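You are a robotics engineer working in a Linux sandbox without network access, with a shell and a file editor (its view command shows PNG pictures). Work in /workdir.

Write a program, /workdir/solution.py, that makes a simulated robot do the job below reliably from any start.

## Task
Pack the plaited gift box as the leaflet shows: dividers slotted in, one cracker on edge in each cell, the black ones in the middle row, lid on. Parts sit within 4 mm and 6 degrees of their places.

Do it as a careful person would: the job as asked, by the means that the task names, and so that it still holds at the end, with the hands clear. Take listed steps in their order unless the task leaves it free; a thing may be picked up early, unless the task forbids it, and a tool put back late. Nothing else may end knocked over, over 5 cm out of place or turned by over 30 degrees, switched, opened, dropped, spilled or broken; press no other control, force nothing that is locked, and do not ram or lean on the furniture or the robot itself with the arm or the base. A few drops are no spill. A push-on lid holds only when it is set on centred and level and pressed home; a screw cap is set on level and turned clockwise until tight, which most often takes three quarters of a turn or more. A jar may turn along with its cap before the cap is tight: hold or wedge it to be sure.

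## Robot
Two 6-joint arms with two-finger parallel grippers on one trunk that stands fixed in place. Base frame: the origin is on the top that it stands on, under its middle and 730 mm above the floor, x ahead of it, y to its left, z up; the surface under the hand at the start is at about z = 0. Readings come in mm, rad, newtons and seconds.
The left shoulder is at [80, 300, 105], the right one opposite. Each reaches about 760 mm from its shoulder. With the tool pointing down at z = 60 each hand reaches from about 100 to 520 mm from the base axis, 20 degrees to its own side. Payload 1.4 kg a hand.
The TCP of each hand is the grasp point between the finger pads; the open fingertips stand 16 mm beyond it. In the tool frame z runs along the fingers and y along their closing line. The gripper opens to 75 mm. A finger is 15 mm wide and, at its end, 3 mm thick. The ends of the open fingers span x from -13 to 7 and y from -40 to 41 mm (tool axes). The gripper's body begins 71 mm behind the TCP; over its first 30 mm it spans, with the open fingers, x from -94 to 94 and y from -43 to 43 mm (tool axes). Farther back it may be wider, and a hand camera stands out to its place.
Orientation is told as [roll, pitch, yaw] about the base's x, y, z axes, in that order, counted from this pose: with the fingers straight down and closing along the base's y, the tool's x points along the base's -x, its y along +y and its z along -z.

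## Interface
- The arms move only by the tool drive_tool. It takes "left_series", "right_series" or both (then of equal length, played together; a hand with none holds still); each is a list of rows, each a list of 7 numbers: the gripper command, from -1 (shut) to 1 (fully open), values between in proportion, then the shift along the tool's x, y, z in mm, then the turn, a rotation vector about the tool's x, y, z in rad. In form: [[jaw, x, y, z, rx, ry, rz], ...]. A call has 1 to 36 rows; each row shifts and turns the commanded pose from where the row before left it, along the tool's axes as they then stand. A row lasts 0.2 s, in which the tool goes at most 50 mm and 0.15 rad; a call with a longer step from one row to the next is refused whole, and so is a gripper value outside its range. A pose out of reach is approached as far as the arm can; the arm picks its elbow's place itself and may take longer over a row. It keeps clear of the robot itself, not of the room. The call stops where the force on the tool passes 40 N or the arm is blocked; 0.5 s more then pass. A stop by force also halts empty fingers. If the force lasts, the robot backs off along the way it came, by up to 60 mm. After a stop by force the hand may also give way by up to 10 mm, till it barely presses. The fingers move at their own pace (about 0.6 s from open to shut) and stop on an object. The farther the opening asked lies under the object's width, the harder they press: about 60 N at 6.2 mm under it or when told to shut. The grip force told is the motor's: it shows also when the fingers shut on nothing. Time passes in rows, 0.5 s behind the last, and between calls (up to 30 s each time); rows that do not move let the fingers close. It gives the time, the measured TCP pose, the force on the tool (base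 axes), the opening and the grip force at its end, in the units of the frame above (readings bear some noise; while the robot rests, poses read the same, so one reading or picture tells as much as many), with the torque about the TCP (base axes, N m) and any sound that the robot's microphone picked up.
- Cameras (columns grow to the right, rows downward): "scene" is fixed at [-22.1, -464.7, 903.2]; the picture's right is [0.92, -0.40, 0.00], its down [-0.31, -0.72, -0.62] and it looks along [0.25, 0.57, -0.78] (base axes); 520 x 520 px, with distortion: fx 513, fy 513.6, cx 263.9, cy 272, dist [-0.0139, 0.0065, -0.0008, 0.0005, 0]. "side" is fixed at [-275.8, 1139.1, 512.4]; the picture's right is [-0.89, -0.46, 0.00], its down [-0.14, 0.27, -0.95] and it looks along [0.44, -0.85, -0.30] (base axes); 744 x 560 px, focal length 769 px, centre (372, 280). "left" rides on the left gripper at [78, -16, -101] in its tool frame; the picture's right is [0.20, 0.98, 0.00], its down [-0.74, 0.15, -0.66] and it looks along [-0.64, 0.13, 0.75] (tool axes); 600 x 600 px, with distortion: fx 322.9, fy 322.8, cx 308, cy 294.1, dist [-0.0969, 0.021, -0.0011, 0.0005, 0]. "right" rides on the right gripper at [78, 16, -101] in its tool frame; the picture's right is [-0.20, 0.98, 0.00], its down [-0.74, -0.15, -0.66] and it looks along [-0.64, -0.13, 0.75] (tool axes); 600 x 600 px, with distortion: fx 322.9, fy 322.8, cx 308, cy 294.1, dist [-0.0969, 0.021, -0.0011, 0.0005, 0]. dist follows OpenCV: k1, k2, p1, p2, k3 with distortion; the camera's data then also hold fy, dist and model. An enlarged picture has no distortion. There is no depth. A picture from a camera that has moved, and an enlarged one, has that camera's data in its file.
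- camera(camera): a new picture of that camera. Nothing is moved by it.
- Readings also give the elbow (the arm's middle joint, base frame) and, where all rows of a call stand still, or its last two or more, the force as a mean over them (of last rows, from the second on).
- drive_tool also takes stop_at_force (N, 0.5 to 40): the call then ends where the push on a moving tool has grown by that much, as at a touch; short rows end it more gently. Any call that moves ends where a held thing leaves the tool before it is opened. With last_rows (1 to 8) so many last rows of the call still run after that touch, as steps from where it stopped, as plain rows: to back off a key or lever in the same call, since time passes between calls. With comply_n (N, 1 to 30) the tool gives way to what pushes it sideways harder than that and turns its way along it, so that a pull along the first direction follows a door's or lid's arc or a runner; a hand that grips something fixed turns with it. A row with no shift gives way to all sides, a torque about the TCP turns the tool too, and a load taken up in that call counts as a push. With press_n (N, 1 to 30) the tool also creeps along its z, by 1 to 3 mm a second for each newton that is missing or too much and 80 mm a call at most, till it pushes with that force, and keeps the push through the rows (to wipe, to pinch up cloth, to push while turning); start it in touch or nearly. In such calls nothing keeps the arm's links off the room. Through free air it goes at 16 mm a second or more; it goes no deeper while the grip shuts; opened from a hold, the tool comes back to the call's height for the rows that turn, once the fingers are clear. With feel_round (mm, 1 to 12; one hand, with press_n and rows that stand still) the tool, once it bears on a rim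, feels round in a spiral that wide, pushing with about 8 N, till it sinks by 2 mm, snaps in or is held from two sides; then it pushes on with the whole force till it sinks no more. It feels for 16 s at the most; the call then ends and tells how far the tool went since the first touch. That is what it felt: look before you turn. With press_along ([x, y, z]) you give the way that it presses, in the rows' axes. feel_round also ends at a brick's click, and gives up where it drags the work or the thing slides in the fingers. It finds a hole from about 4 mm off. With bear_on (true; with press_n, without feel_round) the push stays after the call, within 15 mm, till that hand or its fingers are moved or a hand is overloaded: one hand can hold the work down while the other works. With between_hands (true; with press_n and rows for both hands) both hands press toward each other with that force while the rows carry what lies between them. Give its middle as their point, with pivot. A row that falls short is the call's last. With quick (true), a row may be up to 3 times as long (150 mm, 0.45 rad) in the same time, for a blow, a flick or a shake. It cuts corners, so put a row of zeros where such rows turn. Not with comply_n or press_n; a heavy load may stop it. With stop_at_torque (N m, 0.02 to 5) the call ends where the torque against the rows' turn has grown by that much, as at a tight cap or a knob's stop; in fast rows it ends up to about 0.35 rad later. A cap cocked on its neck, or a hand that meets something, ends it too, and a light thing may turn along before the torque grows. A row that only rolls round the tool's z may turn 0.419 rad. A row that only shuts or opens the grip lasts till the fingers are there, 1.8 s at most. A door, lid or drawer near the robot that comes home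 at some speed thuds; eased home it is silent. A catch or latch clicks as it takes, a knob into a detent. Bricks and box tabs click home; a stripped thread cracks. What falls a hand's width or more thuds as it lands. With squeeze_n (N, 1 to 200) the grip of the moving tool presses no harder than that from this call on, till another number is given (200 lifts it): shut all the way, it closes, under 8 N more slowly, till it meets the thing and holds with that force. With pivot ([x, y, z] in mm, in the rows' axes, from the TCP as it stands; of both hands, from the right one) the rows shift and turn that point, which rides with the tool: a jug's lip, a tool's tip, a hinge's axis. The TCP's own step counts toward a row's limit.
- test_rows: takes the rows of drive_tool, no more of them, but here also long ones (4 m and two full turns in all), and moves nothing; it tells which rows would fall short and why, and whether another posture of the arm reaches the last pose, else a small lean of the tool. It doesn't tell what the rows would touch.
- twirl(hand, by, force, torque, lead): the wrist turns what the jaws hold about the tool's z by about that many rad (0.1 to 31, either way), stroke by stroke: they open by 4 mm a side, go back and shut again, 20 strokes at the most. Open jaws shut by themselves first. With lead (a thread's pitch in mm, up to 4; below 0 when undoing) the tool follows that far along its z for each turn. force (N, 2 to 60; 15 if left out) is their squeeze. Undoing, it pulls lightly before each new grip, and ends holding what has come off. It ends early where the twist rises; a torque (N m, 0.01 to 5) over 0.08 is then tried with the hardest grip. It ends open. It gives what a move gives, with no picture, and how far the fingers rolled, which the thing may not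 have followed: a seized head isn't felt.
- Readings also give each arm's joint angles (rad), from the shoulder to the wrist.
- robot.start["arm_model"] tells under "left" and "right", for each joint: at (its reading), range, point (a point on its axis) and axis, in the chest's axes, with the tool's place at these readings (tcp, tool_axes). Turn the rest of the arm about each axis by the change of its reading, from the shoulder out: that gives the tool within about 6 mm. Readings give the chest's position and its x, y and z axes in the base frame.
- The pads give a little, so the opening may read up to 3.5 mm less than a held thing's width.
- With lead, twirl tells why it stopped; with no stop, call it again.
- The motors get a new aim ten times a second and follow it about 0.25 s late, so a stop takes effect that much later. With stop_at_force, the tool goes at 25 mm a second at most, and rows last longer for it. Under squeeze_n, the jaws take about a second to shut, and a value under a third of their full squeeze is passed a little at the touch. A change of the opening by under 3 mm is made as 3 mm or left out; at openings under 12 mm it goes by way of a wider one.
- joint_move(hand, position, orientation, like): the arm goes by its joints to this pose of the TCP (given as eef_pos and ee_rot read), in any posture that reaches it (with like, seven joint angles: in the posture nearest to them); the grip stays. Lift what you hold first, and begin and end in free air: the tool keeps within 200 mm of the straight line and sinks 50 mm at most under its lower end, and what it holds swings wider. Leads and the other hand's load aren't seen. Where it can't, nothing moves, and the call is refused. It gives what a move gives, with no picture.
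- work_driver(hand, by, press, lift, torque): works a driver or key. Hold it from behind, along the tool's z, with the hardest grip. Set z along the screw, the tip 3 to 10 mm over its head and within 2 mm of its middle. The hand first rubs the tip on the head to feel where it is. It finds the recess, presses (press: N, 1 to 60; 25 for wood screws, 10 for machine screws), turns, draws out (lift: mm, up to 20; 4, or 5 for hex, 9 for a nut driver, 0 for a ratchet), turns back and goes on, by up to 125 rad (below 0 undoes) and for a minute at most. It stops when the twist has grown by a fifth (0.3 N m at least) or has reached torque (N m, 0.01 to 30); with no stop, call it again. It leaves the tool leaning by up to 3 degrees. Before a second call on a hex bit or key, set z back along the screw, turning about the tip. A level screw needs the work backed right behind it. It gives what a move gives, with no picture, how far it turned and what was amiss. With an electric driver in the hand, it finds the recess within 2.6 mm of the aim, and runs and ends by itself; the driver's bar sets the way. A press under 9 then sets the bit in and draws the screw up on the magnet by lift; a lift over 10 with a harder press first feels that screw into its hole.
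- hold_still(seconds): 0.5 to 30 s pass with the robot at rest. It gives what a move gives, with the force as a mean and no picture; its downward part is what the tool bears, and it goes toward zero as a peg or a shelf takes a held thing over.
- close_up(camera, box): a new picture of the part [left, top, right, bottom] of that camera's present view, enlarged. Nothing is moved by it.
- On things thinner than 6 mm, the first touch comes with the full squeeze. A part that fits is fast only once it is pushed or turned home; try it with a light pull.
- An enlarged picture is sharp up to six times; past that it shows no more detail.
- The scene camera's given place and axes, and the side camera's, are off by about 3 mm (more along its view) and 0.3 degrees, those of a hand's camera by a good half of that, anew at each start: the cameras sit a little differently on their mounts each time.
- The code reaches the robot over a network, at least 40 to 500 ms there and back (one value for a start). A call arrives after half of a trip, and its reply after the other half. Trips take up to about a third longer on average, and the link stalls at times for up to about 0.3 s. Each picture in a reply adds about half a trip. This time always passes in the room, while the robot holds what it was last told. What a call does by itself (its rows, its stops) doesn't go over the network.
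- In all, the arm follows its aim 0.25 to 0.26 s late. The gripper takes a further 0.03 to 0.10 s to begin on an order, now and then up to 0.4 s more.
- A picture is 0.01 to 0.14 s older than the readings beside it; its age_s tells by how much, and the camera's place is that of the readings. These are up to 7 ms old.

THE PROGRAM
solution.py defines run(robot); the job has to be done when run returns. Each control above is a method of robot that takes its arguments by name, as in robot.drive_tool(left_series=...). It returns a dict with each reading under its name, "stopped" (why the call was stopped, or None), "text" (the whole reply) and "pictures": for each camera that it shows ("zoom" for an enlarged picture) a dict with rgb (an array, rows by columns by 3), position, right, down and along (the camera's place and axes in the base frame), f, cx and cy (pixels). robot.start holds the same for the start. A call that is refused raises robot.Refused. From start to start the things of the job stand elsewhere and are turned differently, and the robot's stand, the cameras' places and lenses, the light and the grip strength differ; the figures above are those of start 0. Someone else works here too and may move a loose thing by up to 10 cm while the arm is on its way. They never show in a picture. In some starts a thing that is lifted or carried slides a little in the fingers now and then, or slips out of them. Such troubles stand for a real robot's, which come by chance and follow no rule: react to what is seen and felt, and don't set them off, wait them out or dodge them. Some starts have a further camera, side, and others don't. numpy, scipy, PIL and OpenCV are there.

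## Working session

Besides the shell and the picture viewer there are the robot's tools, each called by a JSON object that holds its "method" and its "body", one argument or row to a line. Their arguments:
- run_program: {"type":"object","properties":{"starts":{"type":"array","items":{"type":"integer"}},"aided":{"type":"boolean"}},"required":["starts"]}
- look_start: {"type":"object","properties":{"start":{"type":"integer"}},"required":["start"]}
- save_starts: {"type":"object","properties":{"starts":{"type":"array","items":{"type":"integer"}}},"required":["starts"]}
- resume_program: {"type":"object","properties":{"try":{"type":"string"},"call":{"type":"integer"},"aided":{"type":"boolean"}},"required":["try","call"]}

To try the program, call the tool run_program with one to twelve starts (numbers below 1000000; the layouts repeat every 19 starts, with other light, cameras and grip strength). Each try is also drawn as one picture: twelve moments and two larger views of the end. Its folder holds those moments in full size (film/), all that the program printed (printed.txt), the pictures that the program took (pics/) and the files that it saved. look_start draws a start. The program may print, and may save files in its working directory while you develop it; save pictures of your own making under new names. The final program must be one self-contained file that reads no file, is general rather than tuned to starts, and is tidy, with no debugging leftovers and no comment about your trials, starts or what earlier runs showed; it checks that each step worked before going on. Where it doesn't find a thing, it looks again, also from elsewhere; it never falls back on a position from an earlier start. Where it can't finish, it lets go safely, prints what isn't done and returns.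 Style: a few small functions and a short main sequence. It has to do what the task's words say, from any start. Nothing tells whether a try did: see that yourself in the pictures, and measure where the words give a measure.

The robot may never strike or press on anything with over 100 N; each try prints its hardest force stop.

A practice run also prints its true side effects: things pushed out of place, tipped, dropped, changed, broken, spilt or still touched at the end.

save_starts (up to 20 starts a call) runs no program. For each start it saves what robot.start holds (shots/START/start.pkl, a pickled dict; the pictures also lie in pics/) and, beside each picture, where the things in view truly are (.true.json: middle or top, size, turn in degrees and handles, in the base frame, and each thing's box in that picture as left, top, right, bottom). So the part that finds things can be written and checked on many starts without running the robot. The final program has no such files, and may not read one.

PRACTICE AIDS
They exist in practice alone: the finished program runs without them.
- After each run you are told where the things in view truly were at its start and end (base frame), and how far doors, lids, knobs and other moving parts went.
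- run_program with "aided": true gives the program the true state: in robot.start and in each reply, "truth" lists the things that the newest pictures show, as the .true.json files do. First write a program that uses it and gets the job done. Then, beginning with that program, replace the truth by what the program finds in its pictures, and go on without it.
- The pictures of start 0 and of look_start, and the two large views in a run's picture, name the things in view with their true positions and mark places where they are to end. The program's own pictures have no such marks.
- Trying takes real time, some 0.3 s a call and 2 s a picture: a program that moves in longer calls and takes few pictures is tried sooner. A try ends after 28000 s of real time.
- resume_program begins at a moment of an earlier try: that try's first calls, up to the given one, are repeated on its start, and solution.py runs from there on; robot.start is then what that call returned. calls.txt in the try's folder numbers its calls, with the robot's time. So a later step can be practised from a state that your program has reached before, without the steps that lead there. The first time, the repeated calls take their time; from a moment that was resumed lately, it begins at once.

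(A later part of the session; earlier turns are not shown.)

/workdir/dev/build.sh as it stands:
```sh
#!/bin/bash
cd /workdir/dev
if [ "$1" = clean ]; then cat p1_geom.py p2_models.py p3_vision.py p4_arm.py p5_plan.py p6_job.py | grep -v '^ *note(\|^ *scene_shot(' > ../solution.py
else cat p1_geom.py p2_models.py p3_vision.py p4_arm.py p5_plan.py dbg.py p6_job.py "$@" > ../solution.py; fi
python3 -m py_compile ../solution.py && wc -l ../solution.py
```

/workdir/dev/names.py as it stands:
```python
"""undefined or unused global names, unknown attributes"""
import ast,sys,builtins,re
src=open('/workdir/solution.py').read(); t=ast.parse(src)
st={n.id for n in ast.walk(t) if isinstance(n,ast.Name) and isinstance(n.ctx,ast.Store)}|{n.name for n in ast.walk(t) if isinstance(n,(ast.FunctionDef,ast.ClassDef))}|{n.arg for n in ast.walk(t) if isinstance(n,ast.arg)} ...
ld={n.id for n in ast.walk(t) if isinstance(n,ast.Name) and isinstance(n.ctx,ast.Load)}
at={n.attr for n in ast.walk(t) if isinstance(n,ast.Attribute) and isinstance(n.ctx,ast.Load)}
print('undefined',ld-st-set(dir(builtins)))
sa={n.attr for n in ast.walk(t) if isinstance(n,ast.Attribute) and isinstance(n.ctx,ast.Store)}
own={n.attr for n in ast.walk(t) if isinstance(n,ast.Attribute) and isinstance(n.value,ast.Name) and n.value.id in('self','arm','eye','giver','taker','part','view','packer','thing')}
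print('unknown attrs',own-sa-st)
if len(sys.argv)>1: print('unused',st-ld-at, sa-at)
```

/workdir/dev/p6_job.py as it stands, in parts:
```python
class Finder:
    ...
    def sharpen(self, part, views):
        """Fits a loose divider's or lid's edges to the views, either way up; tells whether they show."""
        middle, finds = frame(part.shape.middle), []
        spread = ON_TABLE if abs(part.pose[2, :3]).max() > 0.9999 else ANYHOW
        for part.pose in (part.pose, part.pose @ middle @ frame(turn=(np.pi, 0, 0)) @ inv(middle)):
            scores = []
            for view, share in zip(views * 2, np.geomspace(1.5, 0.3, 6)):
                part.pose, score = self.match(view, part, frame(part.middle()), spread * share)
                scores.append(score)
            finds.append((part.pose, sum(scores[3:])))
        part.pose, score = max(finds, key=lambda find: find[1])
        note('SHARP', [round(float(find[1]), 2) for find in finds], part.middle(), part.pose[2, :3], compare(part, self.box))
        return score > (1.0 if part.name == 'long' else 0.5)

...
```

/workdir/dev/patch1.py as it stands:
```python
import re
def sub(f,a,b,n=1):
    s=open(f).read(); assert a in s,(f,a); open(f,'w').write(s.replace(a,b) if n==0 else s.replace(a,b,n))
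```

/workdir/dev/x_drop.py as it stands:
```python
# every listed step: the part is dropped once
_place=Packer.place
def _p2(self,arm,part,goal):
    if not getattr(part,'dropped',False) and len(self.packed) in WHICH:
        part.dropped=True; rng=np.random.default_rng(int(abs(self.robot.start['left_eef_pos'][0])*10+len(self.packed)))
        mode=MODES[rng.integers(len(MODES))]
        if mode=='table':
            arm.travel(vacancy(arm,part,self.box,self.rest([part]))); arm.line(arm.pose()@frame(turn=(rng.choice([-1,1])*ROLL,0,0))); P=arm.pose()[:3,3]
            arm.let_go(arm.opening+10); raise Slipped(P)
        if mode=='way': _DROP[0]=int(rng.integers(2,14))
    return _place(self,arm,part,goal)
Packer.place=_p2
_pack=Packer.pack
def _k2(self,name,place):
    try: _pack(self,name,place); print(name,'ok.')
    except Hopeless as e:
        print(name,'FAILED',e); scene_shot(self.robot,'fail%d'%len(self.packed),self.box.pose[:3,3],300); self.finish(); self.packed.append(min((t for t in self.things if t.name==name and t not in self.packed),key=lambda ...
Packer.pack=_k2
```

View /workdir/pics/a.png

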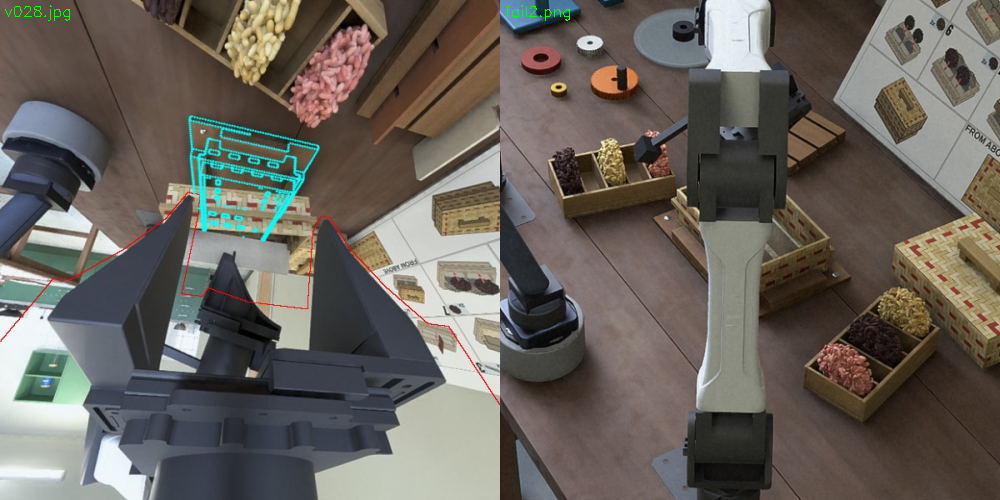

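```bash
cd /workdir/dev; cat > /tmp/p.py <<'E'
from patch1 import sub
sub('p6_job.py',"part.pose, score = max(finds, key=lambda find: find[1])\n","part.pose, score = max(finds, key=lambda find: find[1] + 0.08 * find[0][2, 2])\n")
sub('p6_job.py',"either way up; tells","either way up but in doubt the right way; tells")
E
PYTHONPATH=. python3 /tmp/p.py
cat > /tmp/sc.py <<'E'
MODES=['way']; ROLL=0.35
_run=run
def run(robot):
    global WHICH
    WHICH=[(3,6,9),(4,7,9),(5,8,9)][int(abs(robot.start['left_eef_pos'][0])*10)%3]
    print(WHICH); _run(robot)
E
./build.sh x_drop.py /tmp/sc.py; cd ..; python3 dev/names.py
```

```text
1588 ../solution.py
undefined set()
unknown attrs {'args'}
```

{"method": "run_program", "body": {
  "starts": [320,321,322,323,324,325,326,327,329,331,332,333],
  "aided": true
}}

```text
start 320: the program ran to its end; ended at 4576 s after 2127 calls; force stops 0; side effects: none; picture: runs/068_start320/film.png
truly, at the start (base frame, mm): plaited lid middle [420.0, -230.0, 36.0], turned -90.0 degrees; long cream divider middle [385.0, 186.0, 27.0], turned -93.0 degrees; long cream divider middle [423.0, 184.0, 27.0], turned -93.0 degrees; short brown divider middle [347.0, 188.0, 27.0], turned -93.0 degrees; black fried cracker middle [172.0, 220.0, 38.0], turned -112.0 degrees; yellow fried cracker middle [224.0, 199.0, 38.0], turned -112.0 degrees; pink fried cracker middle [276.0, 178.0, 38.0], turned -112.0 degrees; pink fried cracker middle [206.0, -266.0, 38.0], turned -70.0 degrees; black fried cracker middle [258.0, -247.0, 38.0], turned -70.0 degrees; yellow fried cracker middle [311.0, -227.0, 38.0], turned -70.0 degrees; clear lid middle [395.0, 390.0, 13.0], turned -90.0 degrees; slotted block middle [385.0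, 186.0, 9.0], turned -93.0 degrees; cooling stand middle [258.0, -247.0, 17.0], turned -70.0 degrees; orange crank wheel middle [258.0, 345.0, 23.0], turned -90.0 degrees; white gear middle [270.0, 440.0, 6.0], turned -90.0 degrees; cooling stand middle [224.0, 199.0, 17.0], turned -112.0 degrees
truly, at the end (base frame, mm): plaited lid middle [240.0, -32.0, 78.0], turned -90.0 degrees; long cream divider middle [256.0, -31.0, 32.0], turned -90.0 degrees; long cream divider middle [222.0, -31.0, 32.0], turned -90.0 degrees; short brown divider middle [239.0, -30.0, 32.0], turned 1.0 degrees; black fried cracker middle [239.0, 11.0, 44.0], turned -90.0 degrees; yellow fried cracker middle [273.0, 6.0, 44.0], turned -90.0 degrees; pink fried cracker middle [202.0, 8.0, 44.0], turned -85.0 degrees; pink fried cracker middle [163.0, -283.0, 24.0], turned -72.0 degrees; black fried cracker middle [241.0, -70.0, 44.0], turned 90.0 degrees; yellow fried cracker middle [310.0, -228.0, 39.0], turned -68.0 degrees
(4, 7, 9)
long ok.
long ok.
short ok.
black ok.
Trouble with the black part: it slips out of the fingers.
Trouble with the black part: the fingers cannot be seen where expected.
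black off [-6.1 -2.2 -2.1] black; black ok.
Trouble with the yellow part: the yellow cannot be seen where expected.
Trouble with the yellow part: the yellow cannot be seen where expected.
Trouble with the yellow part: the yellow cannot be seen where expected.
yellow FAILED it is not to be found
Trouble with the yellow part: no hand can get at it.
Trouble with the yellow part: the yellow cannot be seen where expected.
yellow FAILED it is not to be found
Trouble with the pink part: it slips out of the fingers.
pink ok.
Trouble with the pink part: it slips out of the fingers.
Trouble with the pink part: the fingers shut on nothing.
Trouble with the pink part: the pink cannot be seen where expected.
Trouble with the pink part: the fingers shut on nothing.
Trouble with the pink part: the fingers shut on nothing.
Trouble with the pink part: the pink cannot be seen where expected.
Trouble with the pink part: the hand is held up.
Trouble with the pink part: the fingers shut on nothing.
pink FAILED the fingers shut on nothing
Trouble with the lid part: it slips out of the fingers.
lid ok.

start 321: the program ran to its end; ended at 2213 s after 1219 calls; force stops 0; side effects: none; picture: runs/068_start321/film.png
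truly, at the start (base frame, mm): plaited lid middle [441.0, -96.0, 36.0], turned -96.0 degrees; long cream divider middle [449.0, 204.0, 27.0], turned -99.0 degrees; long cream divider middle [486.0, 199.0, 27.0], turned -99.0 degrees; short brown divider middle [411.0, 210.0, 27.0], turned -99.0 degrees; black fried cracker middle [180.0, 247.0, 38.0], turned -93.0 degrees; yellow fried cracker middle [236.0, 244.0, 38.0], turned -93.0 degrees; pink fried cracker middle [292.0, 241.0, 38.0], turned -93.0 degrees; pink fried cracker middle [173.0, -175.0, 38.0], turned -93.0 degrees; black fried cracker middle [228.0, -178.0, 38.0], turned -93.0 degrees; yellow fried cracker middle [284.0, -181.0, 38.0], turned -93.0 degrees; slotted block middle [449.0, 204.0, 9.0], turned -99.0 degrees; orange crank wheel middle [308.0, 395.0, 23.0], turned -90.0 degrees; clear lid middle [445.0, 440.0, 13.0], turned -90.0 degrees; cooling stand middle [236.0, 244.0, 17.0], turned -93.0 degrees; brass bush middle [235.0, 420.0, 5.0], turned -90.0 degrees; cooling stand middle [228.0, -178.0, 17.0], turned -93.0 degrees
truly, at the end (base frame, mm): plaited lid middle [290.0, 20.0, 78.0], turned -90.0 degrees; long cream divider middle [308.0, 18.0, 32.0], turned -90.0 degrees; long cream divider middle [273.0, 20.0, 32.0], turned -90.0 degrees; short brown divider middle [290.0, 19.0, 32.0], turned -2.0 degrees; yellow fried cracker middle [325.0, 60.0, 44.0], turned -90.0 degrees; pink fried cracker middle [255.0, 59.0, 44.0], turned -90.0 degrees; pink fried cracker middle [252.0, -19.0, 44.0], turned -89.0 degrees; black fried cracker middle [292.0, -22.0, 44.0], turned -90.0 degrees; yellow fried cracker middle [326.0, -23.0, 44.0], turned -90.0 degrees
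(5, 8, 9)
long ok.
long ok.
short ok.
black ok.
black ok.
Trouble with the yellow part: it slips out of the fingers.
yellow ok.
yellow ok.
pink ok.
Trouble with the pink part: it slips out of the fingers.
pink off [-4.3 -1.1 -0.9] pink; pink off [-4.5 -0.6 -1.7] pink; pink ok.
Trouble with the lid part: it slips out of the fingers.
lid FAILED it is not to be found

start 322: the program ran to its end; ended at 4151 s after 2241 calls; force stops 0; side effects: none; picture: runs/068_start322/film.png
truly, at the start (base frame, mm): plaited lid middle [420.0, -230.0, 36.0], turned -90.0 degrees; long cream divider middle [405.0, 144.0, 27.0], turned -96.0 degrees; long cream divider middle [443.0, 140.0, 27.0], turned -96.0 degrees; short brown divider middle [367.0, 148.0, 27.0], turned -96.0 degrees; black fried cracker middle [184.0, 181.0, 38.0], turned -66.0 degrees; yellow fried cracker middle [235.0, 204.0, 38.0], turned -66.0 degrees; pink fried cracker middle [286.0, 226.0, 38.0], turned -66.0 degrees; pink fried cracker middle [211.0, -221.0, 38.0], turned -84.0 degrees; black fried cracker middle [266.0, -215.0, 38.0], turned -84.0 degrees; yellow fried cracker middle [322.0, -210.0, 38.0], turned -84.0 degrees; clear lid middle [395.0, 390.0, 13.0], turned -90.0 degrees; orange crank wheel middle [258.0, 345.0, 23.0], turned -90.0 degrees; slotted block middle [405.0, 144.0, 9.0], turned -96.0 degrees; cooling stand middle [266.0, -215.0, 17.0], turned -84.0 degrees; cooling stand middle [235.0, 204.0, 17.0], turned -66.0 degrees; white gear middle [270.0, 440.0, 6.0], turned -90.0 degrees
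truly, at the end (base frame, mm): plaited lid middle [241.0, -32.0, 78.0], turned 90.0 degrees; long cream divider middle [259.0, -31.0, 32.0], turned -90.0 degrees; long cream divider middle [454.0, 259.0, 2.0], turned 1.0 degrees; short brown divider middle [241.0, -29.0, 32.0], turned -7.0 degrees; black fried cracker middle [241.0, 14.0, 43.0], turned -84.0 degrees; yellow fried cracker middle [277.0, -73.0, 44.0], turned -90.0 degrees; pink fried cracker middle [207.0, 11.0, 43.0], turned -90.0 degrees; pink fried cracker middle [230.0, -77.0, 61.0], turned -138.0 degrees; black fried cracker middle [224.0, -62.0, 22.0], turned -89.0 degrees; yellow fried cracker middle [322.0, -210.0, 38.0], turned -84.0 degrees
(4, 7, 9)
long ok.
Trouble with the long part: it does not go in.
Trouble with the long part: the hand is held up.
Trouble with the long part: the hand is held up.
Trouble with the long part: the fingers shut on nothing.
Trouble with the long part: the fingers cannot be seen where expected.
Trouble with the long part: the fingers shut on nothing.
Trouble with the long part: the hand is held up.
Trouble with the long part: the hand is held up.
long FAILED the hand is held up
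short ok.
black ok.
Trouble with the black part: it slips out of the fingers.
Trouble with the black part: the black cannot be seen where expected.
Trouble with the black part: the hand is held up.
Trouble with the black part: the hand is held up.
Trouble with the black part: the hand is held up.
Trouble with the black part: the hand is held up.
Trouble with the black part: the black cannot be seen where expected.
Trouble with the black part: the hand is held up.
black FAILED the hand is held up
Trouble with the yellow part: the stand cannot be seen where expected.
Trouble with the yellow part: the stand cannot be seen where expected.
Trouble with the yellow part: the stand cannot be seen where expected.
Trouble with the yellow part: the stand cannot be seen where expected.
Trouble with the yellow part: the stand cannot be seen where expected.
Trouble with the yellow part: the stand cannot be seen where expected.
Trouble with the yellow part: the stand cannot be seen where expected.
Trouble with the yellow part: the stand cannot be seen where expected.
yellow FAILED the stand cannot be seen where expected
Trouble with the yellow part: the stand cannot be seen where expected.
Trouble with the yellow part: the stand cannot be seen where expected.
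Trouble with the yellow part: the stand cannot be seen where expected.
Trouble with the yellow part: the stand cannot be seen where expected.
Trouble with the yellow part: the stand cannot be seen where expected.
yellow ok.
Trouble with the pink part: it slips out of the fingers.
pink off [3.3 0.3 0.6] pink; pink ok.
pink ok.
Trouble with the lid part: it slips out of the fingers.
Trouble with the lid part: the hand is held up.
Trouble with the lid part: the lid cannot be seen where expected.
Trouble with the lid part: it does not go in.
lid ok.

start 323: the program ran to its end; ended at 2361 s after 1456 calls; force stops 0; side effects: none; picture: runs/068_start323/film.png
truly, at the start (base frame, mm): plaited lid middle [433.0, -148.0, 36.0], turned -78.0 degrees; long cream divider middle [449.0, 294.0, 27.0], turned -95.0 degrees; long cream divider middle [487.0, 290.0, 27.0], turned -95.0 degrees; short brown divider middle [411.0, 297.0, 27.0], turned -95.0 degrees; black fried cracker middle [149.0, 237.0, 38.0], turned -73.0 degrees; yellow fried cracker middle [202.0, 254.0, 38.0], turned -73.0 degrees; pink fried cracker middle [255.0, 271.0, 38.0], turned -73.0 degrees; pink fried cracker middle [134.0, -159.0, 38.0], turned -60.0 degrees; black fried cracker middle [183.0, -131.0, 38.0], turned -60.0 degrees; yellow fried cracker middle [231.0, -102.0, 38.0], turned -60.0 degrees; slotted block middle [449.0, 294.0, 9.0], turned -95.0 degrees; orange crank wheel middle [308.0, 445.0, 23.0], turned -90.0 degrees; cooling stand middle [202.0, 254.0, 17.0], turned -73.0 degrees; clear lid middle [445.0, 490.0, 13.0], turned -90.0 degrees; brass bush middle [235.0, 470.0, 5.0], turned -90.0 degrees; plaited gift box middle [290.0, 70.0, 32.0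], turned -90.0 degrees
truly, at the end (base frame, mm): plaited lid middle [430.0, -46.0, 60.0], turned -79.0 degrees; long cream divider middle [309.0, 71.0, 32.0], turned 90.0 degrees; long cream divider middle [274.0, 69.0, 32.0], turned 90.0 degrees; short brown divider middle [291.0, 70.0, 32.0], turned -175.0 degrees; black fried cracker middle [291.0, 110.0, 44.0], turned -90.0 degrees; yellow fried cracker middle [325.0, 112.0, 44.0], turned 91.0 degrees; pink fried cracker middle [255.0, 108.0, 44.0], turned -90.0 degrees; pink fried cracker middle [256.0, 27.0, 44.0], turned 91.0 degrees; black fried cracker middle [292.0, 29.0, 43.0], turned -90.0 degrees; yellow fried cracker middle [324.0, 31.0, 43.0], turned -90.0 degrees
(5, 8, 9)
long ok.
long ok.
short ok.
black ok.
black ok.
Trouble with the yellow part: it slips out of the fingers.
yellow ok.
yellow ok.
pink ok.
Trouble with the pink part: it slips out of the fingers.
Trouble with the pink part: it slips out of the fingers.
pink off [-3.3 -2.   0.1] box; pink ok.
Trouble with the lid part: it slips out of the fingers.
Trouble with the lid part: the lid cannot be seen where expected.
Trouble with the lid part: the lid cannot be seen where expected.
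Trouble with the lid part: no hand can get at it.
Trouble with the lid part: no hand can get at it.
Trouble with the lid part: no hand can get at it.
Trouble with the lid part: no hand can get at it.
Trouble with the lid part: no hand can get at it.
lid FAILED no hand can get at it

start 324: the program ran to its end; ended at 2319 s after 1287 calls; force stops 0; side effects: none; picture: runs/068_start324/film.png
truly, at the start (base frame, mm): plaited lid middle [448.0, -90.0, 36.0], turned -80.0 degrees; long cream divider middle [439.0, 143.0, 27.0], turned -94.0 degrees; long cream divider middle [477.0, 141.0, 27.0], turned -94.0 degrees; short brown divider middle [401.0, 145.0, 27.0], turned -94.0 degrees; black fried cracker middle [176.0, 124.0, 38.0], turned -53.0 degrees; yellow fried cracker middle [221.0, 158.0, 38.0], turned -53.0 degrees; pink fried cracker middle [266.0, 191.0, 38.0], turned -53.0 degrees; pink fried cracker middle [190.0, -185.0, 38.0], turned -116.0 degrees; black fried cracker middle [240.0, -210.0, 38.0], turned -116.0 degrees; yellow fried cracker middle [290.0, -235.0, 38.0], turned -116.0 degrees; orange crank wheel middle [308.0, 345.0, 23.0], turned -90.0 degrees; clear lid middle [445.0, 390.0, 13.0], turned -90.0 degrees; slotted block middle [439.0, 143.0, 9.0], turned -94.0 degrees; white gear middle [320.0, 440.0, 6.0], turned -90.0 degrees; cooling stand middle [240.0, -210.0, 17.0], turned -116.0 degrees; brass bush middle [235.0, 370.0, 5.0], turned -90.0 degrees
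truly, at the end (base frame, mm): plaited lid middle [386.0, -46.0, 65.0], turned -94.0 degrees; long cream divider middle [308.0, -31.0, 32.0], turned -90.0 degrees; long cream divider middle [273.0, -31.0, 32.0], turned -90.0 degrees; short brown divider middle [291.0, -31.0, 32.0], turned 0.0 degrees; black fried cracker middle [291.0, 13.0, 44.0], turned -89.0 degrees; yellow fried cracker middle [329.0, 11.0, 44.0], turned -88.0 degrees; pink fried cracker middle [254.0, 10.0, 44.0], turned -90.0 degrees; pink fried cracker middle [255.0, -71.0, 44.0], turned -89.0 degrees; black fried cracker middle [288.0, -68.0, 44.0], turned -90.0 degrees; yellow fried cracker middle [326.0, -70.0, 43.0], turned -90.0 degrees
(5, 8, 9)
long ok.
long ok.
short ok.
black ok.
black ok.
Trouble with the yellow part: it slips out of the fingers.
yellow off [ 4.3  0.4 -0.4] box; yellow ok.
yellow ok.
pink ok.
Trouble with the pink part: it slips out of the fingers.
pink ok.
Trouble with the lid part: it slips out of the fingers.
Trouble with the lid part: no hand can get at it.
Trouble with the lid part: no hand can get at it.
Trouble with the lid part: no hand can get at it.
Trouble with the lid part: no hand can get at it.
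Trouble with the lid part: no hand can get at it.
Trouble with the lid part: no hand can get at it.
Trouble with the lid part: no hand can get at it.
lid FAILED no hand can get at it

start 325: the program ran to its end; ended at 2731 s after 1826 calls; force stops 0; side effects: none; picture: runs/068_start325/film.png
truly, at the start (base frame, mm): plaited lid middle [457.0, -212.0, 36.0], turned -92.0 degrees; long cream divider middle [461.0, 15.0, 27.0], turned -84.0 degrees; long cream divider middle [499.0, 19.0, 27.0], turned -84.0 degrees; short brown divider middle [423.0, 11.0, 27.0], turned -84.0 degrees; black fried cracker middle [239.0, 162.0, 38.0], turned -104.0 degrees; yellow fried cracker middle [293.0, 148.0, 38.0], turned -104.0 degrees; pink fried cracker middle [348.0, 135.0, 38.0], turned -104.0 degrees; pink fried cracker middle [225.0, -293.0, 38.0], turned -71.0 degrees; black fried cracker middle [278.0, -276.0, 38.0], turned -71.0 degrees; yellow fried cracker middle [332.0, -258.0, 38.0], turned -71.0 degrees; clear lid middle [445.0, 340.0, 13.0], turned -90.0 degrees; orange crank wheel middle [308.0, 295.0, 23.0], turned -90.0 degrees; white gear middle [320.0, 390.0, 6.0], turned -90.0 degrees; cooling stand middle [278.0, -276.0, 17.0], turned -71.0 degrees; brass bush middle [235.0, 320.0, 5.0], turned -90.0 degrees; cooling stand middle [293.0, 148.0, 17.0], turned -104.0 degrees
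truly, at the end (base frame, mm): plaited lid middle [282.0, -86.0, 93.0], turned -89.0 degrees; long cream divider middle [307.0, -81.0, 32.0], turned -90.0 degrees; long cream divider middle [272.0, -81.0, 32.0], turned -89.0 degrees; short brown divider middle [290.0, -81.0, 32.0], turned -1.0 degrees; black fried cracker middle [288.0, -39.0, 44.0], turned -89.0 degrees; yellow fried cracker middle [325.0, -41.0, 44.0], turned -90.0 degrees; pink fried cracker middle [254.0, -44.0, 44.0], turned -90.0 degrees; pink fried cracker middle [256.0, -121.0, 43.0], turned 91.0 degrees; black fried cracker middle [289.0, -120.0, 43.0], turned 91.0 degrees; yellow fried cracker middle [325.0, -123.0, 43.0], turned 90.0 degrees
(3, 6, 9)
long ok.
long ok.
short ok.
Trouble with the black part: it slips out of the fingers.
Trouble with the black part: the fingers shut on nothing.
black off [ 0.9 -2.8 -2.2] black; black ok.
black ok.
yellow off [4.  0.8 0.4] box; yellow off [2.9 1.3 0.6] box; yellow ok.
Trouble with the yellow part: it slips out of the fingers.
Trouble with the yellow part: the yellow cannot be seen where expected.
yellow off [-2.3 -3.8 -0.7] box; yellow ok.
pink ok.
pink ok.
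Trouble with the lid part: it slips out of the fingers.
lid FAILED it is not to be found

start 326: the program ran to its end; ended at 2484 s after 1511 calls; force stops 0; side effects: none; picture: runs/068_start326/film.png
truly, at the start (base frame, mm): plaited lid middle [450.0, -299.0, 36.0], turned 100.0 degrees; long cream divider middle [464.0, 75.0, 27.0], turned -98.0 degrees; long cream divider middle [501.0, 70.0, 27.0], turned -98.0 degrees; short brown divider middle [426.0, 80.0, 27.0], turned -98.0 degrees; black fried cracker middle [134.0, 79.0, 38.0], turned -60.0 degrees; yellow fried cracker middle [183.0, 106.0, 38.0], turned -60.0 degrees; pink fried cracker middle [231.0, 134.0, 38.0], turned -60.0 degrees; pink fried cracker middle [198.0, -308.0, 38.0], turned -110.0 degrees; black fried cracker middle [251.0, -327.0, 38.0], turned -110.0 degrees; yellow fried cracker middle [304.0, -346.0, 38.0], turned -110.0 degrees; clear lid middle [445.0, 340.0, 13.0], turned -90.0 degrees; orange crank wheel middle [308.0, 295.0, 23.0], turned -90.0 degrees; white gear middle [320.0, 390.0, 6.0], turned -90.0 degrees; cooling stand middle [251.0, -327.0, 17.0], turned -110.0 degrees; brass bush middle [235.0, 320.0, 5.0], turned -90.0 degrees; red rubber pad middle [245.0, 395.0, 5.0], turned -90.0 degrees
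truly, at the end (base frame, mm): plaited lid middle [291.0, -80.0, 78.0], turned -90.0 degrees; long cream divider middle [308.0, -81.0, 32.0], turned -90.0 degrees; long cream divider middle [273.0, -81.0, 32.0], turned -90.0 degrees; short brown divider middle [291.0, -81.0, 32.0], turned 0.0 degrees; black fried cracker middle [291.0, -43.0, 44.0], turned -90.0 degrees; yellow fried cracker middle [325.0, -41.0, 44.0], turned -90.0 degrees; pink fried cracker middle [257.0, -120.0, 44.0], turned -91.0 degrees; black fried cracker middle [290.0, -122.0, 43.0], turned -90.0 degrees; yellow fried cracker middle [326.0, -122.0, 43.0], turned 90.0 degrees
(3, 6, 9)
long ok.
Trouble with the long part: the hand is held up.
long ok.
short ok.
Trouble with the black part: it slips out of the fingers.
black off [ 5.7  1.9 -0.3] box; black ok.
black ok.
yellow ok.
Trouble with the yellow part: it slips out of the fingers.
yellow off [-3.   2.2 -0.2] box; yellow off [-0.1 -3.9 -0.4] box; yellow ok.
pink ok.
pink ok.
Trouble with the lid part: it slips out of the fingers.
lid ok.

start 327: the program ran to its end; ended at 2170 s after 1147 calls; force stops 0; side effects: gf pink1 broken; picture: runs/068_start327/film.png
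truly, at the start (base frame, mm): plaited lid middle [468.0, -190.0, 36.0], turned -91.0 degrees; long cream divider middle [449.0, 171.0, 27.0], turned -76.0 degrees; long cream divider middle [486.0, 180.0, 27.0], turned -76.0 degrees; short brown divider middle [412.0, 162.0, 27.0], turned -76.0 degrees; black fried cracker middle [146.0, 217.0, 38.0], turned -103.0 degrees; yellow fried cracker middle [201.0, 205.0, 38.0], turned -103.0 degrees; pink fried cracker middle [256.0, 192.0, 38.0], turned -103.0 degrees; pink fried cracker middle [249.0, -229.0, 38.0], turned -71.0 degrees; black fried cracker middle [302.0, -211.0, 38.0], turned -71.0 degrees; yellow fried cracker middle [355.0, -193.0, 38.0], turned -71.0 degrees; orange crank wheel middle [308.0, 395.0, 23.0], turned -90.0 degrees; cooling stand middle [302.0, -211.0, 17.0], turned -71.0 degrees; slotted block middle [449.0, 171.0, 9.0], turned -76.0 degrees; clear lid middle [445.0, 440.0, 13.0], turned -90.0 degrees; brass bush middle [235.0, 420.0, 5.0], turned -90.0 degrees; white gear middle [320.0, 490.0, 6.0], turned -90.0 degrees
truly, at the end (base frame, mm): plaited lid middle [291.0, 13.0, 85.0], turned -91.0 degrees; long cream divider middle [309.0, 18.0, 32.0], turned -90.0 degrees; long cream divider middle [273.0, 20.0, 32.0], turned -90.0 degrees; short brown divider middle [291.0, 19.0, 32.0], turned -3.0 degrees; black fried cracker middle [293.0, 62.0, 44.0], turned -87.0 degrees; yellow fried cracker middle [325.0, 58.0, 44.0], turned -90.0 degrees; pink fried cracker middle [255.0, 58.0, 43.0], turned -90.0 degrees; pink fried cracker middle [-8000.0, 2100.0, -60730.0], turned 137.0 degrees; black fried cracker middle [296.0, -18.0, 43.0], turned 90.0 degrees; yellow fried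 cracker middle [327.0, -20.0, 44.0], turned 90.0 degrees
(5, 8, 9)
long ok.
long ok.
short ok.
black ok.
black ok.
Trouble with the yellow part: it slips out of the fingers.
yellow ok.
yellow ok.
pink ok.
Trouble with the pink part: it slips out of the fingers.
Trouble with the pink part: it slips out of the fingers.
pink FAILED it is not to be found
Trouble with the lid part: it slips out of the fingers.
lid FAILED it is not to be found

start 329: the program ran to its end; ended at 1701 s after 1137 calls; force stops 0; side effects: none; picture: runs/068_start329/film.png
truly, at the start (base frame, mm): plaited lid middle [431.0, -603.0, 36.0], turned -64.0 degrees; long cream divider middle [453.0, -160.0, 27.0], turned -121.0 degrees; long cream divider middle [486.0, -179.0, 27.0], turned -121.0 degrees; short brown divider middle [421.0, -140.0, 27.0], turned -121.0 degrees; black fried cracker middle [166.0, -141.0, 38.0], turned -97.0 degrees; yellow fried cracker middle [222.0, -148.0, 38.0], turned -97.0 degrees; pink fried cracker middle [277.0, -155.0, 38.0], turned -97.0 degrees; pink fried cracker middle [165.0, -576.0, 38.0], turned -121.0 degrees; black fried cracker middle [213.0, -605.0, 38.0], turned -121.0 degrees; yellow fried cracker middle [261.0, -633.0, 38.0], turned -121.0 degrees; blue gear bridge middle [405.0, 311.0, 19.0], turned -90.0 degrees; spinner base middle [295.0, 311.0, 77.0], turned -90.0 degrees; green axle cap middle [480.0, 240.0, 9.0], turned -90.0 degrees; plaited gift box middle [290.0, -380.0, 32.0], turned -90.0 degrees; small yellow gear middle [485.0, 170.0, 12.0], turned -90.0 degrees; slotted block middle [453.0, -160.0, 9.0], turned -121.0 degrees
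truly, at the end (base frame, mm): plaited lid middle [290.0, -381.0, 78.0], turned -90.0 degrees; long cream divider middle [308.0, -380.0, 32.0], turned 90.0 degrees; long cream divider middle [273.0, -380.0, 32.0], turned 90.0 degrees; short brown divider middle [290.0, -380.0, 32.0], turned -180.0 degrees; black fried cracker middle [290.0, -340.0, 44.0], turned 90.0 degrees; yellow fried cracker middle [324.0, -339.0, 44.0], turned 90.0 degrees; pink fried cracker middle [254.0, -341.0, 44.0], turned 90.0 degrees; pink fried cracker middle [255.0, -421.0, 44.0], turned -89.0 degrees; black fried cracker middle [291.0, -422.0, 44.0], turned -89.0 degrees; yellow fried cracker middle [324.0, -420.0, 44.0], turned -89.0 degrees
(4, 7, 9)
long ok.
long ok.
short ok.
black ok.
Trouble with the black part: it slips out of the fingers.
black ok.
yellow ok.
yellow ok.
Trouble with the pink part: it slips out of the fingers.
pink off [-4.4  3.   0.6] pink; pink ok.
pink ok.
Trouble with the lid part: it slips out of the fingers.
lid ok.

start 331: the program ran to its end; ended at 2043 s after 1341 calls; force stops 0; side effects: none; picture: runs/068_start331/film.png
truly, at the start (base frame, mm): plaited lid middle [446.0, -130.0, 36.0], turned -93.0 degrees; long cream divider middle [449.0, 124.0, 27.0], turned -101.0 degrees; long cream divider middle [486.0, 116.0, 27.0], turned -101.0 degrees; short brown divider middle [411.0, 131.0, 27.0], turned -101.0 degrees; black fried cracker middle [232.0, 200.0, 38.0], turned -122.0 degrees; yellow fried cracker middle [280.0, 170.0, 38.0], turned -122.0 degrees; pink fried cracker middle [327.0, 140.0, 38.0], turned -122.0 degrees; pink fried cracker middle [204.0, -206.0, 38.0], turned -106.0 degrees; black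 fried cracker middle [258.0, -221.0, 38.0], turned -106.0 degrees; yellow fried cracker middle [312.0, -237.0, 38.0], turned -106.0 degrees; orange crank wheel middle [308.0, 345.0, 23.0], turned -90.0 degrees; clear lid middle [445.0, 390.0, 13.0], turned -90.0 degrees; cooling stand middle [258.0, -221.0, 17.0], turned -106.0 degrees; white gear middle [320.0, 440.0, 6.0], turned -90.0 degrees; cooling stand middle [280.0, 170.0, 17.0], turned -122.0 degrees; slotted block middle [449.0, 124.0, 9.0], turned -101.0 degrees
truly, at the end (base frame, mm): plaited lid middle [290.0, -30.0, 78.0], turned -90.0 degrees; long cream divider middle [307.0, -29.0, 32.0], turned -90.0 degrees; long cream divider middle [272.0, -29.0, 32.0], turned -90.0 degrees; short brown divider middle [290.0, -28.0, 32.0], turned 0.0 degrees; black fried cracker middle [289.0, 10.0, 44.0], turned 90.0 degrees; yellow fried cracker middle [325.0, 13.0, 44.0], turned -90.0 degrees; pink fried cracker middle [256.0, 9.0, 44.0], turned 89.0 degrees; black fried cracker middle [289.0, -68.0, 44.0], turned -89.0 degrees; yellow fried cracker middle [325.0, -70.0, 44.0], turned -90.0 degrees
(4, 7, 9)
long ok.
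long ok.
short ok.
black ok.
Trouble with the black part: it slips out of the fingers.
black off [-3.2 -0.5 -0.4] box; black ok.
yellow off [-3.7  1.9  0.6] box; yellow off [-2.8  1.9  0.3] box; yellow ok.
yellow ok.
Trouble with the pink part: it slips out of the fingers.
pink ok.
pink ok.
Trouble with the lid part: it slips out of the fingers.
lid FAILED it is not to be found

start 332: the program ran to its end; ended at 1803 s after 1240 calls; force stops 0; side effects: none; picture: runs/068_start332/film.png
truly, at the start (base frame, mm): plaited lid middle [442.0, -306.0, 36.0], turned -97.0 degrees; long cream divider middle [453.0, 121.0, 27.0], turned -88.0 degrees; long cream divider middle [491.0, 122.0, 27.0], turned -88.0 degrees; short brown divider middle [415.0, 119.0, 27.0], turned -88.0 degrees; black fried cracker middle [134.0, 72.0, 38.0], turned -81.0 degrees; yellow fried cracker middle [190.0, 80.0, 38.0], turned -81.0 degrees; pink fried cracker middle [245.0, 89.0, 38.0], turned -81.0 degrees; pink fried cracker middle [220.0, -317.0, 38.0], turned -66.0 degrees; black fried cracker middle [271.0, -294.0, 38.0], turned -66.0 degrees; yellow fried cracker middle [322.0, -271.0, 38.0], turned -66.0 degrees; clear lid middle [445.0, 340.0, 13.0], turned -90.0 degrees; orange crank wheel middle [308.0, 295.0, 23.0], turned -90.0 degrees; white gear middle [320.0, 390.0, 6.0], turned -90.0 degrees; cooling stand middle [271.0, -294.0, 17.0], turned -66.0 degrees; brass bush middle [235.0, 320.0, 5.0], turned -90.0 degrees; slotted block middle [453.0, 121.0, 9.0], turned -88.0 degrees
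truly, at the end (base frame, mm): plaited lid middle [292.0, -79.0, 87.0], turned -94.0 degrees; long cream divider middle [303.0, -79.0, 39.0], turned -94.0 degrees; long cream divider middle [268.0, -77.0, 44.0], turned -94.0 degrees; short brown divider middle [286.0, -78.0, 42.0], turned -4.0 degrees; black fried cracker middle [294.0, -44.0, 54.0], turned -94.0 degrees; yellow fried cracker middle [328.0, -44.0, 49.0], turned -94.0 degrees; pink fried cracker middle [259.0, -42.0, 58.0], turned -94.0 degrees; pink fried cracker middle [251.0, -120.0, 56.0], turned 82.0 degrees; black fried cracker middle [288.0, -120.0, 51.0], turned 86.0 degrees; yellow fried cracker middle [322.0, -123.0, 46.0], turned 86.0 degrees
(5, 8, 9)
long ok.
long ok.
short ok.
black ok.
black ok.
Trouble with the yellow part: it slips out of the fingers.
yellow ok.
yellow ok.
pink ok.
Trouble with the pink part: it slips out of the fingers.
pink off [ 3.8 -0.1 -0.5] box; pink off [ 2.8 -1.4 -0.3] box; pink ok.
Trouble with the lid part: it slips out of the fingers.
lid FAILED it is not to be found

start 333: the program ran to its end; ended at 1992 s after 1206 calls; force stops 0; side effects: none; picture: runs/068_start333/film.png
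truly, at the start (base frame, mm): plaited lid middle [446.0, -217.0, 36.0], turned -96.0 degrees; long cream divider middle [459.0, 114.0, 27.0], turned -80.0 degrees; long cream divider middle [496.0, 121.0, 27.0], turned -80.0 degrees; short brown divider middle [421.0, 108.0, 27.0], turned -80.0 degrees; black fried cracker middle [139.0, 152.0, 38.0], turned -58.0 degrees; yellow fried cracker middle [186.0, 182.0, 38.0], turned -58.0 degrees; pink fried cracker middle [234.0, 212.0, 38.0], turned -58.0 degrees; pink fried cracker middle [180.0, -187.0, 38.0], turned -120.0 degrees; black fried cracker middle [229.0, -215.0, 38.0], turned -120.0 degrees; yellow fried cracker middle [277.0, -243.0, 38.0], turned -120.0 degrees; orange crank wheel middle [308.0, 345.0, 23.0], turned -90.0 degrees; clear lid middle [445.0, 390.0, 13.0], turned -90.0 degrees; white gear middle [320.0, 440.0, 6.0], turned -90.0 degrees; brass bush middle [235.0, 370.0, 5.0], turned -90.0 degrees; cooling stand middle [229.0, -215.0, 17.0], turned -120.0 degrees; slotted block middle [459.0, 114.0, 9.0], turned -80.0 degrees
truly, at the end (base frame, mm): plaited lid middle [292.0, -31.0, 78.0], turned -90.0 degrees; long cream divider middle [309.0, -32.0, 32.0], turned -90.0 degrees; long cream divider middle [274.0, -32.0, 32.0], turned -90.0 degrees; short brown divider middle [292.0, -33.0, 32.0], turned 0.0 degrees; black fried cracker middle [290.0, 9.0, 44.0], turned -90.0 degrees; yellow fried cracker middle [324.0, 8.0, 44.0], turned -90.0 degrees; pink fried cracker middle [253.0, 8.0, 44.0], turned -90.0 degrees; black fried cracker middle [291.0, -71.0, 44.0], turned -90.0 degrees; yellow fried cracker middle [325.0, -70.0, 44.0], turned -90.0 degrees
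(5, 8, 9)
long ok.
long ok.
short ok.
black ok.
black ok.
Trouble with the yellow part: it slips out of the fingers.
yellow ok.
yellow ok.
pink ok.
Trouble with the pink part: it slips out of the fingers.
pink ok.
Trouble with the lid part: it slips out of the fingers.
Trouble with the lid part: it slips out of the fingers.
lid FAILED it is not to be found
```

```bash
cd /workdir; awk '/^==/{n++} n==2' runs/068_start322/log.txt | grep -v "fing\|fit \|^  [lr] t\|^OPEN" | sed 's/  */ /g; s/mount.*//' | head -48 | cut -c1-140
```

```text
== long left True [ 0.2 0. -1. ] 23 [447.8 128. 5. ] [0. 0. 1.]
GRIP [-3.6 -0.3 1.3 0.4 -0.1 0.1] 
 T short(125,179,27)y-96 t6 slotted(161,176,9)y-96 t0
ERR 77 [-0.1 -1.1 1.7 1.2 -0.6 -0.3] true-est [-19. 0.1 -6. ] y0 t1
ERR 70 [ 0.7 -0.7 0.5 -0.3 -0.3 0.1] true-est [-19. 0.5 -5.9] y0 t1
ERR 64 [-0.8 -0.2 2.1 -0.3 -0. 0.2] true-est [-18.5 -0.1 -5.6] y0 t1
ERR 59 [-0.5 0.2 -1.3 -0.2 0.1 0.2] true-est [-18.9 -0.5 -5.2] y0 t1
ERR 55 [-0.8 2. -0. 0.3 0.1 0.3] true-est [-18.6 -0.1 -5.5] y1 t1
ERR 51 [-0.4 1.8 2.2 0.3 0. 0.1] true-est [-19. 0.1 -5.7] y0 t1
ERR 47 [-0.6 1.2 6.9 0.6 -0.6 -0.3] true-est [-18.5 -0.4 -5.2] y0 t0
AGAIN
ERR 77 [ 1.6 -1.4 1.2 -0.3 -0. -0.4] true-est [-18.8 0.1 -5.7] y0 t1
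ERR 70 [-0. -2.1 -1.9 -0.5 0.5 0.1] true-est [-19.4 -0.2 -4.8] y0 t1
ERR 64 [ 0.4 -1.6 -1.6 -0.3 -0.2 -0.1] true-est [-18.6 0.3 -5.8] y0 t1
ERR 59 [ 0.2 -1.3 0.9 -0.2 -0.2 -0.1] true-est [-18.4 -0. -5.3] y0 t1
ERR 55 [ 0.3 1.2 3.3 0.3 -0. 0.3] true-est [-18.7 -0.2 -5.8] y1 t1
ERR 51 [-0. 1.2 2.3 0.4 -0.2 0.2] true-est [-19.3 -0.3 -5.7] y0 t1
 T long(19,0,32)y-90 t0
ERR 47 [-0.3 1.2 6.5 0.3 -0.5 0.1] true-est [-18.9 -0.4 -5.8] y0 t1
AGAIN
ERR 77 [-1. 1.9 -0.5 0.4 0.2 -0. ] true-est [-19.4 -0. -5. ] y0 t1
ERR 70 [ 0.7 -0.8 3.5 -0.4 0. -0. ] true-est [-19. 0.5 -5. ] y0 t1
ERR 64 [-0.1 -1.1 -3.1 -0.5 0.3 0.1] true-est [-19.2 -0.2 -5.5] y0 t1
ERR 59 [-0.5 -0.6 -2.6 -0.5 0.3 0.2] true-est [-19. 0.3 -5. ] y0 t1
ERR 55 [-1.1 1.2 -0.2 0.1 0.2 0.2] true-est [-19.3 -0.3 -5.4] y0 t1
ERR 51 [-0.5 0.6 2. 0.2 0.1 -0.2] true-est [-18.9 0.2 -5.6] y0 t1
ERR 47 [-0.5 0.7 6.5 0.5 -0.5 -0.2] true-est [-18.8 0.2 -5.9] y0 t1
AGAIN
ERR 77 [ 1.6 -3.1 0.2 -0.3 -0.1 -0.1] true-est [-18.8 -0.3 -5.7] y0 t1
ERR 70 [-0.4 -0.5 1.8 -0.1 -0. -0. ] true-est [-18.9 0.1 -5.3] y0 t1
ERR 64 [-0.3 0. 0.3 -0.1 0. 0.1] true-est [-19. -0.4 -5.8] y0 t1
ERR 59 [-0.7 0.4 -0.7 -0.2 0. 0. ] true-est [-18.6 -0.8 -4.8] y0 t1
ERR 55 [-0.4 0.4 0. -0.2 0. 0. ] true-est [-19. -0.8 -5.5] y0 t1
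ERR 51 [ 0.1 0.9 1.9 0.1 -0. 0. ] true-est [-19.5 -0.2 -5.4] y0 t1
ERR 47 [-0. 1. 6.5 0.4 -0.4 0.1] true-est [-19.2 -0.2 -5.9] y0 t1
AGAIN
ERR 77 [0.9 0.1 0.8 0.2 0.2 0. ] true-est [-19.4 0.3 -5.4] y0 t1
ERR 70 [-1.5 -1.7 -0.8 -0.2 0.7 0. ] true-est [-19. -0.1 -5.9] y0 t2
ERR 64 [ 1. -0.5 -0.8 0. 0.3 0. ] true-est [-19.4 -0.2 -5.8] y0 t1
ERR 59 [-0.5 -0.1 -0.5 -0.1 -0.4 0. ] true-est [-18.8 -0.6 -5.9] y0 t1
ERR 55 [ 0.2 0.2 2.9 -0.2 -0.4 0. ] true-est [-19.5 0. -5.3] y0 t1
ERR 51 [ 1.1 1.4 2.2 0.2 -0.2 0.1] true-est [-19.5 0. -5.6] y0 t1
ERR 47 [ 1.1 1.3 6.9 0.4 -0.7 0.1] true-est [-19.3 0.1 -5.2] y0 t0
AGAIN
ERR 77 [-0.6 0.6 -3.9 -0.2 0.5 -0. ] true-est [-19.8 -0.5 -5.8] y0 t2
ERR 70 [-0.2 0.1 2.3 -0.1 0.3 -0.1] true-est [-19.1 0. -5.9] y0 t2
ERR 64 [-1.2 -0.1 -0.2 -0.1 0.1 -0.1] true-est [-19. -0.8 -5.4] y0 t1
ERR 59 [-0.2 0.2 0.1 0. -0.1 -0. ] true-est [-19. -0. -5.5] y0 t1
```

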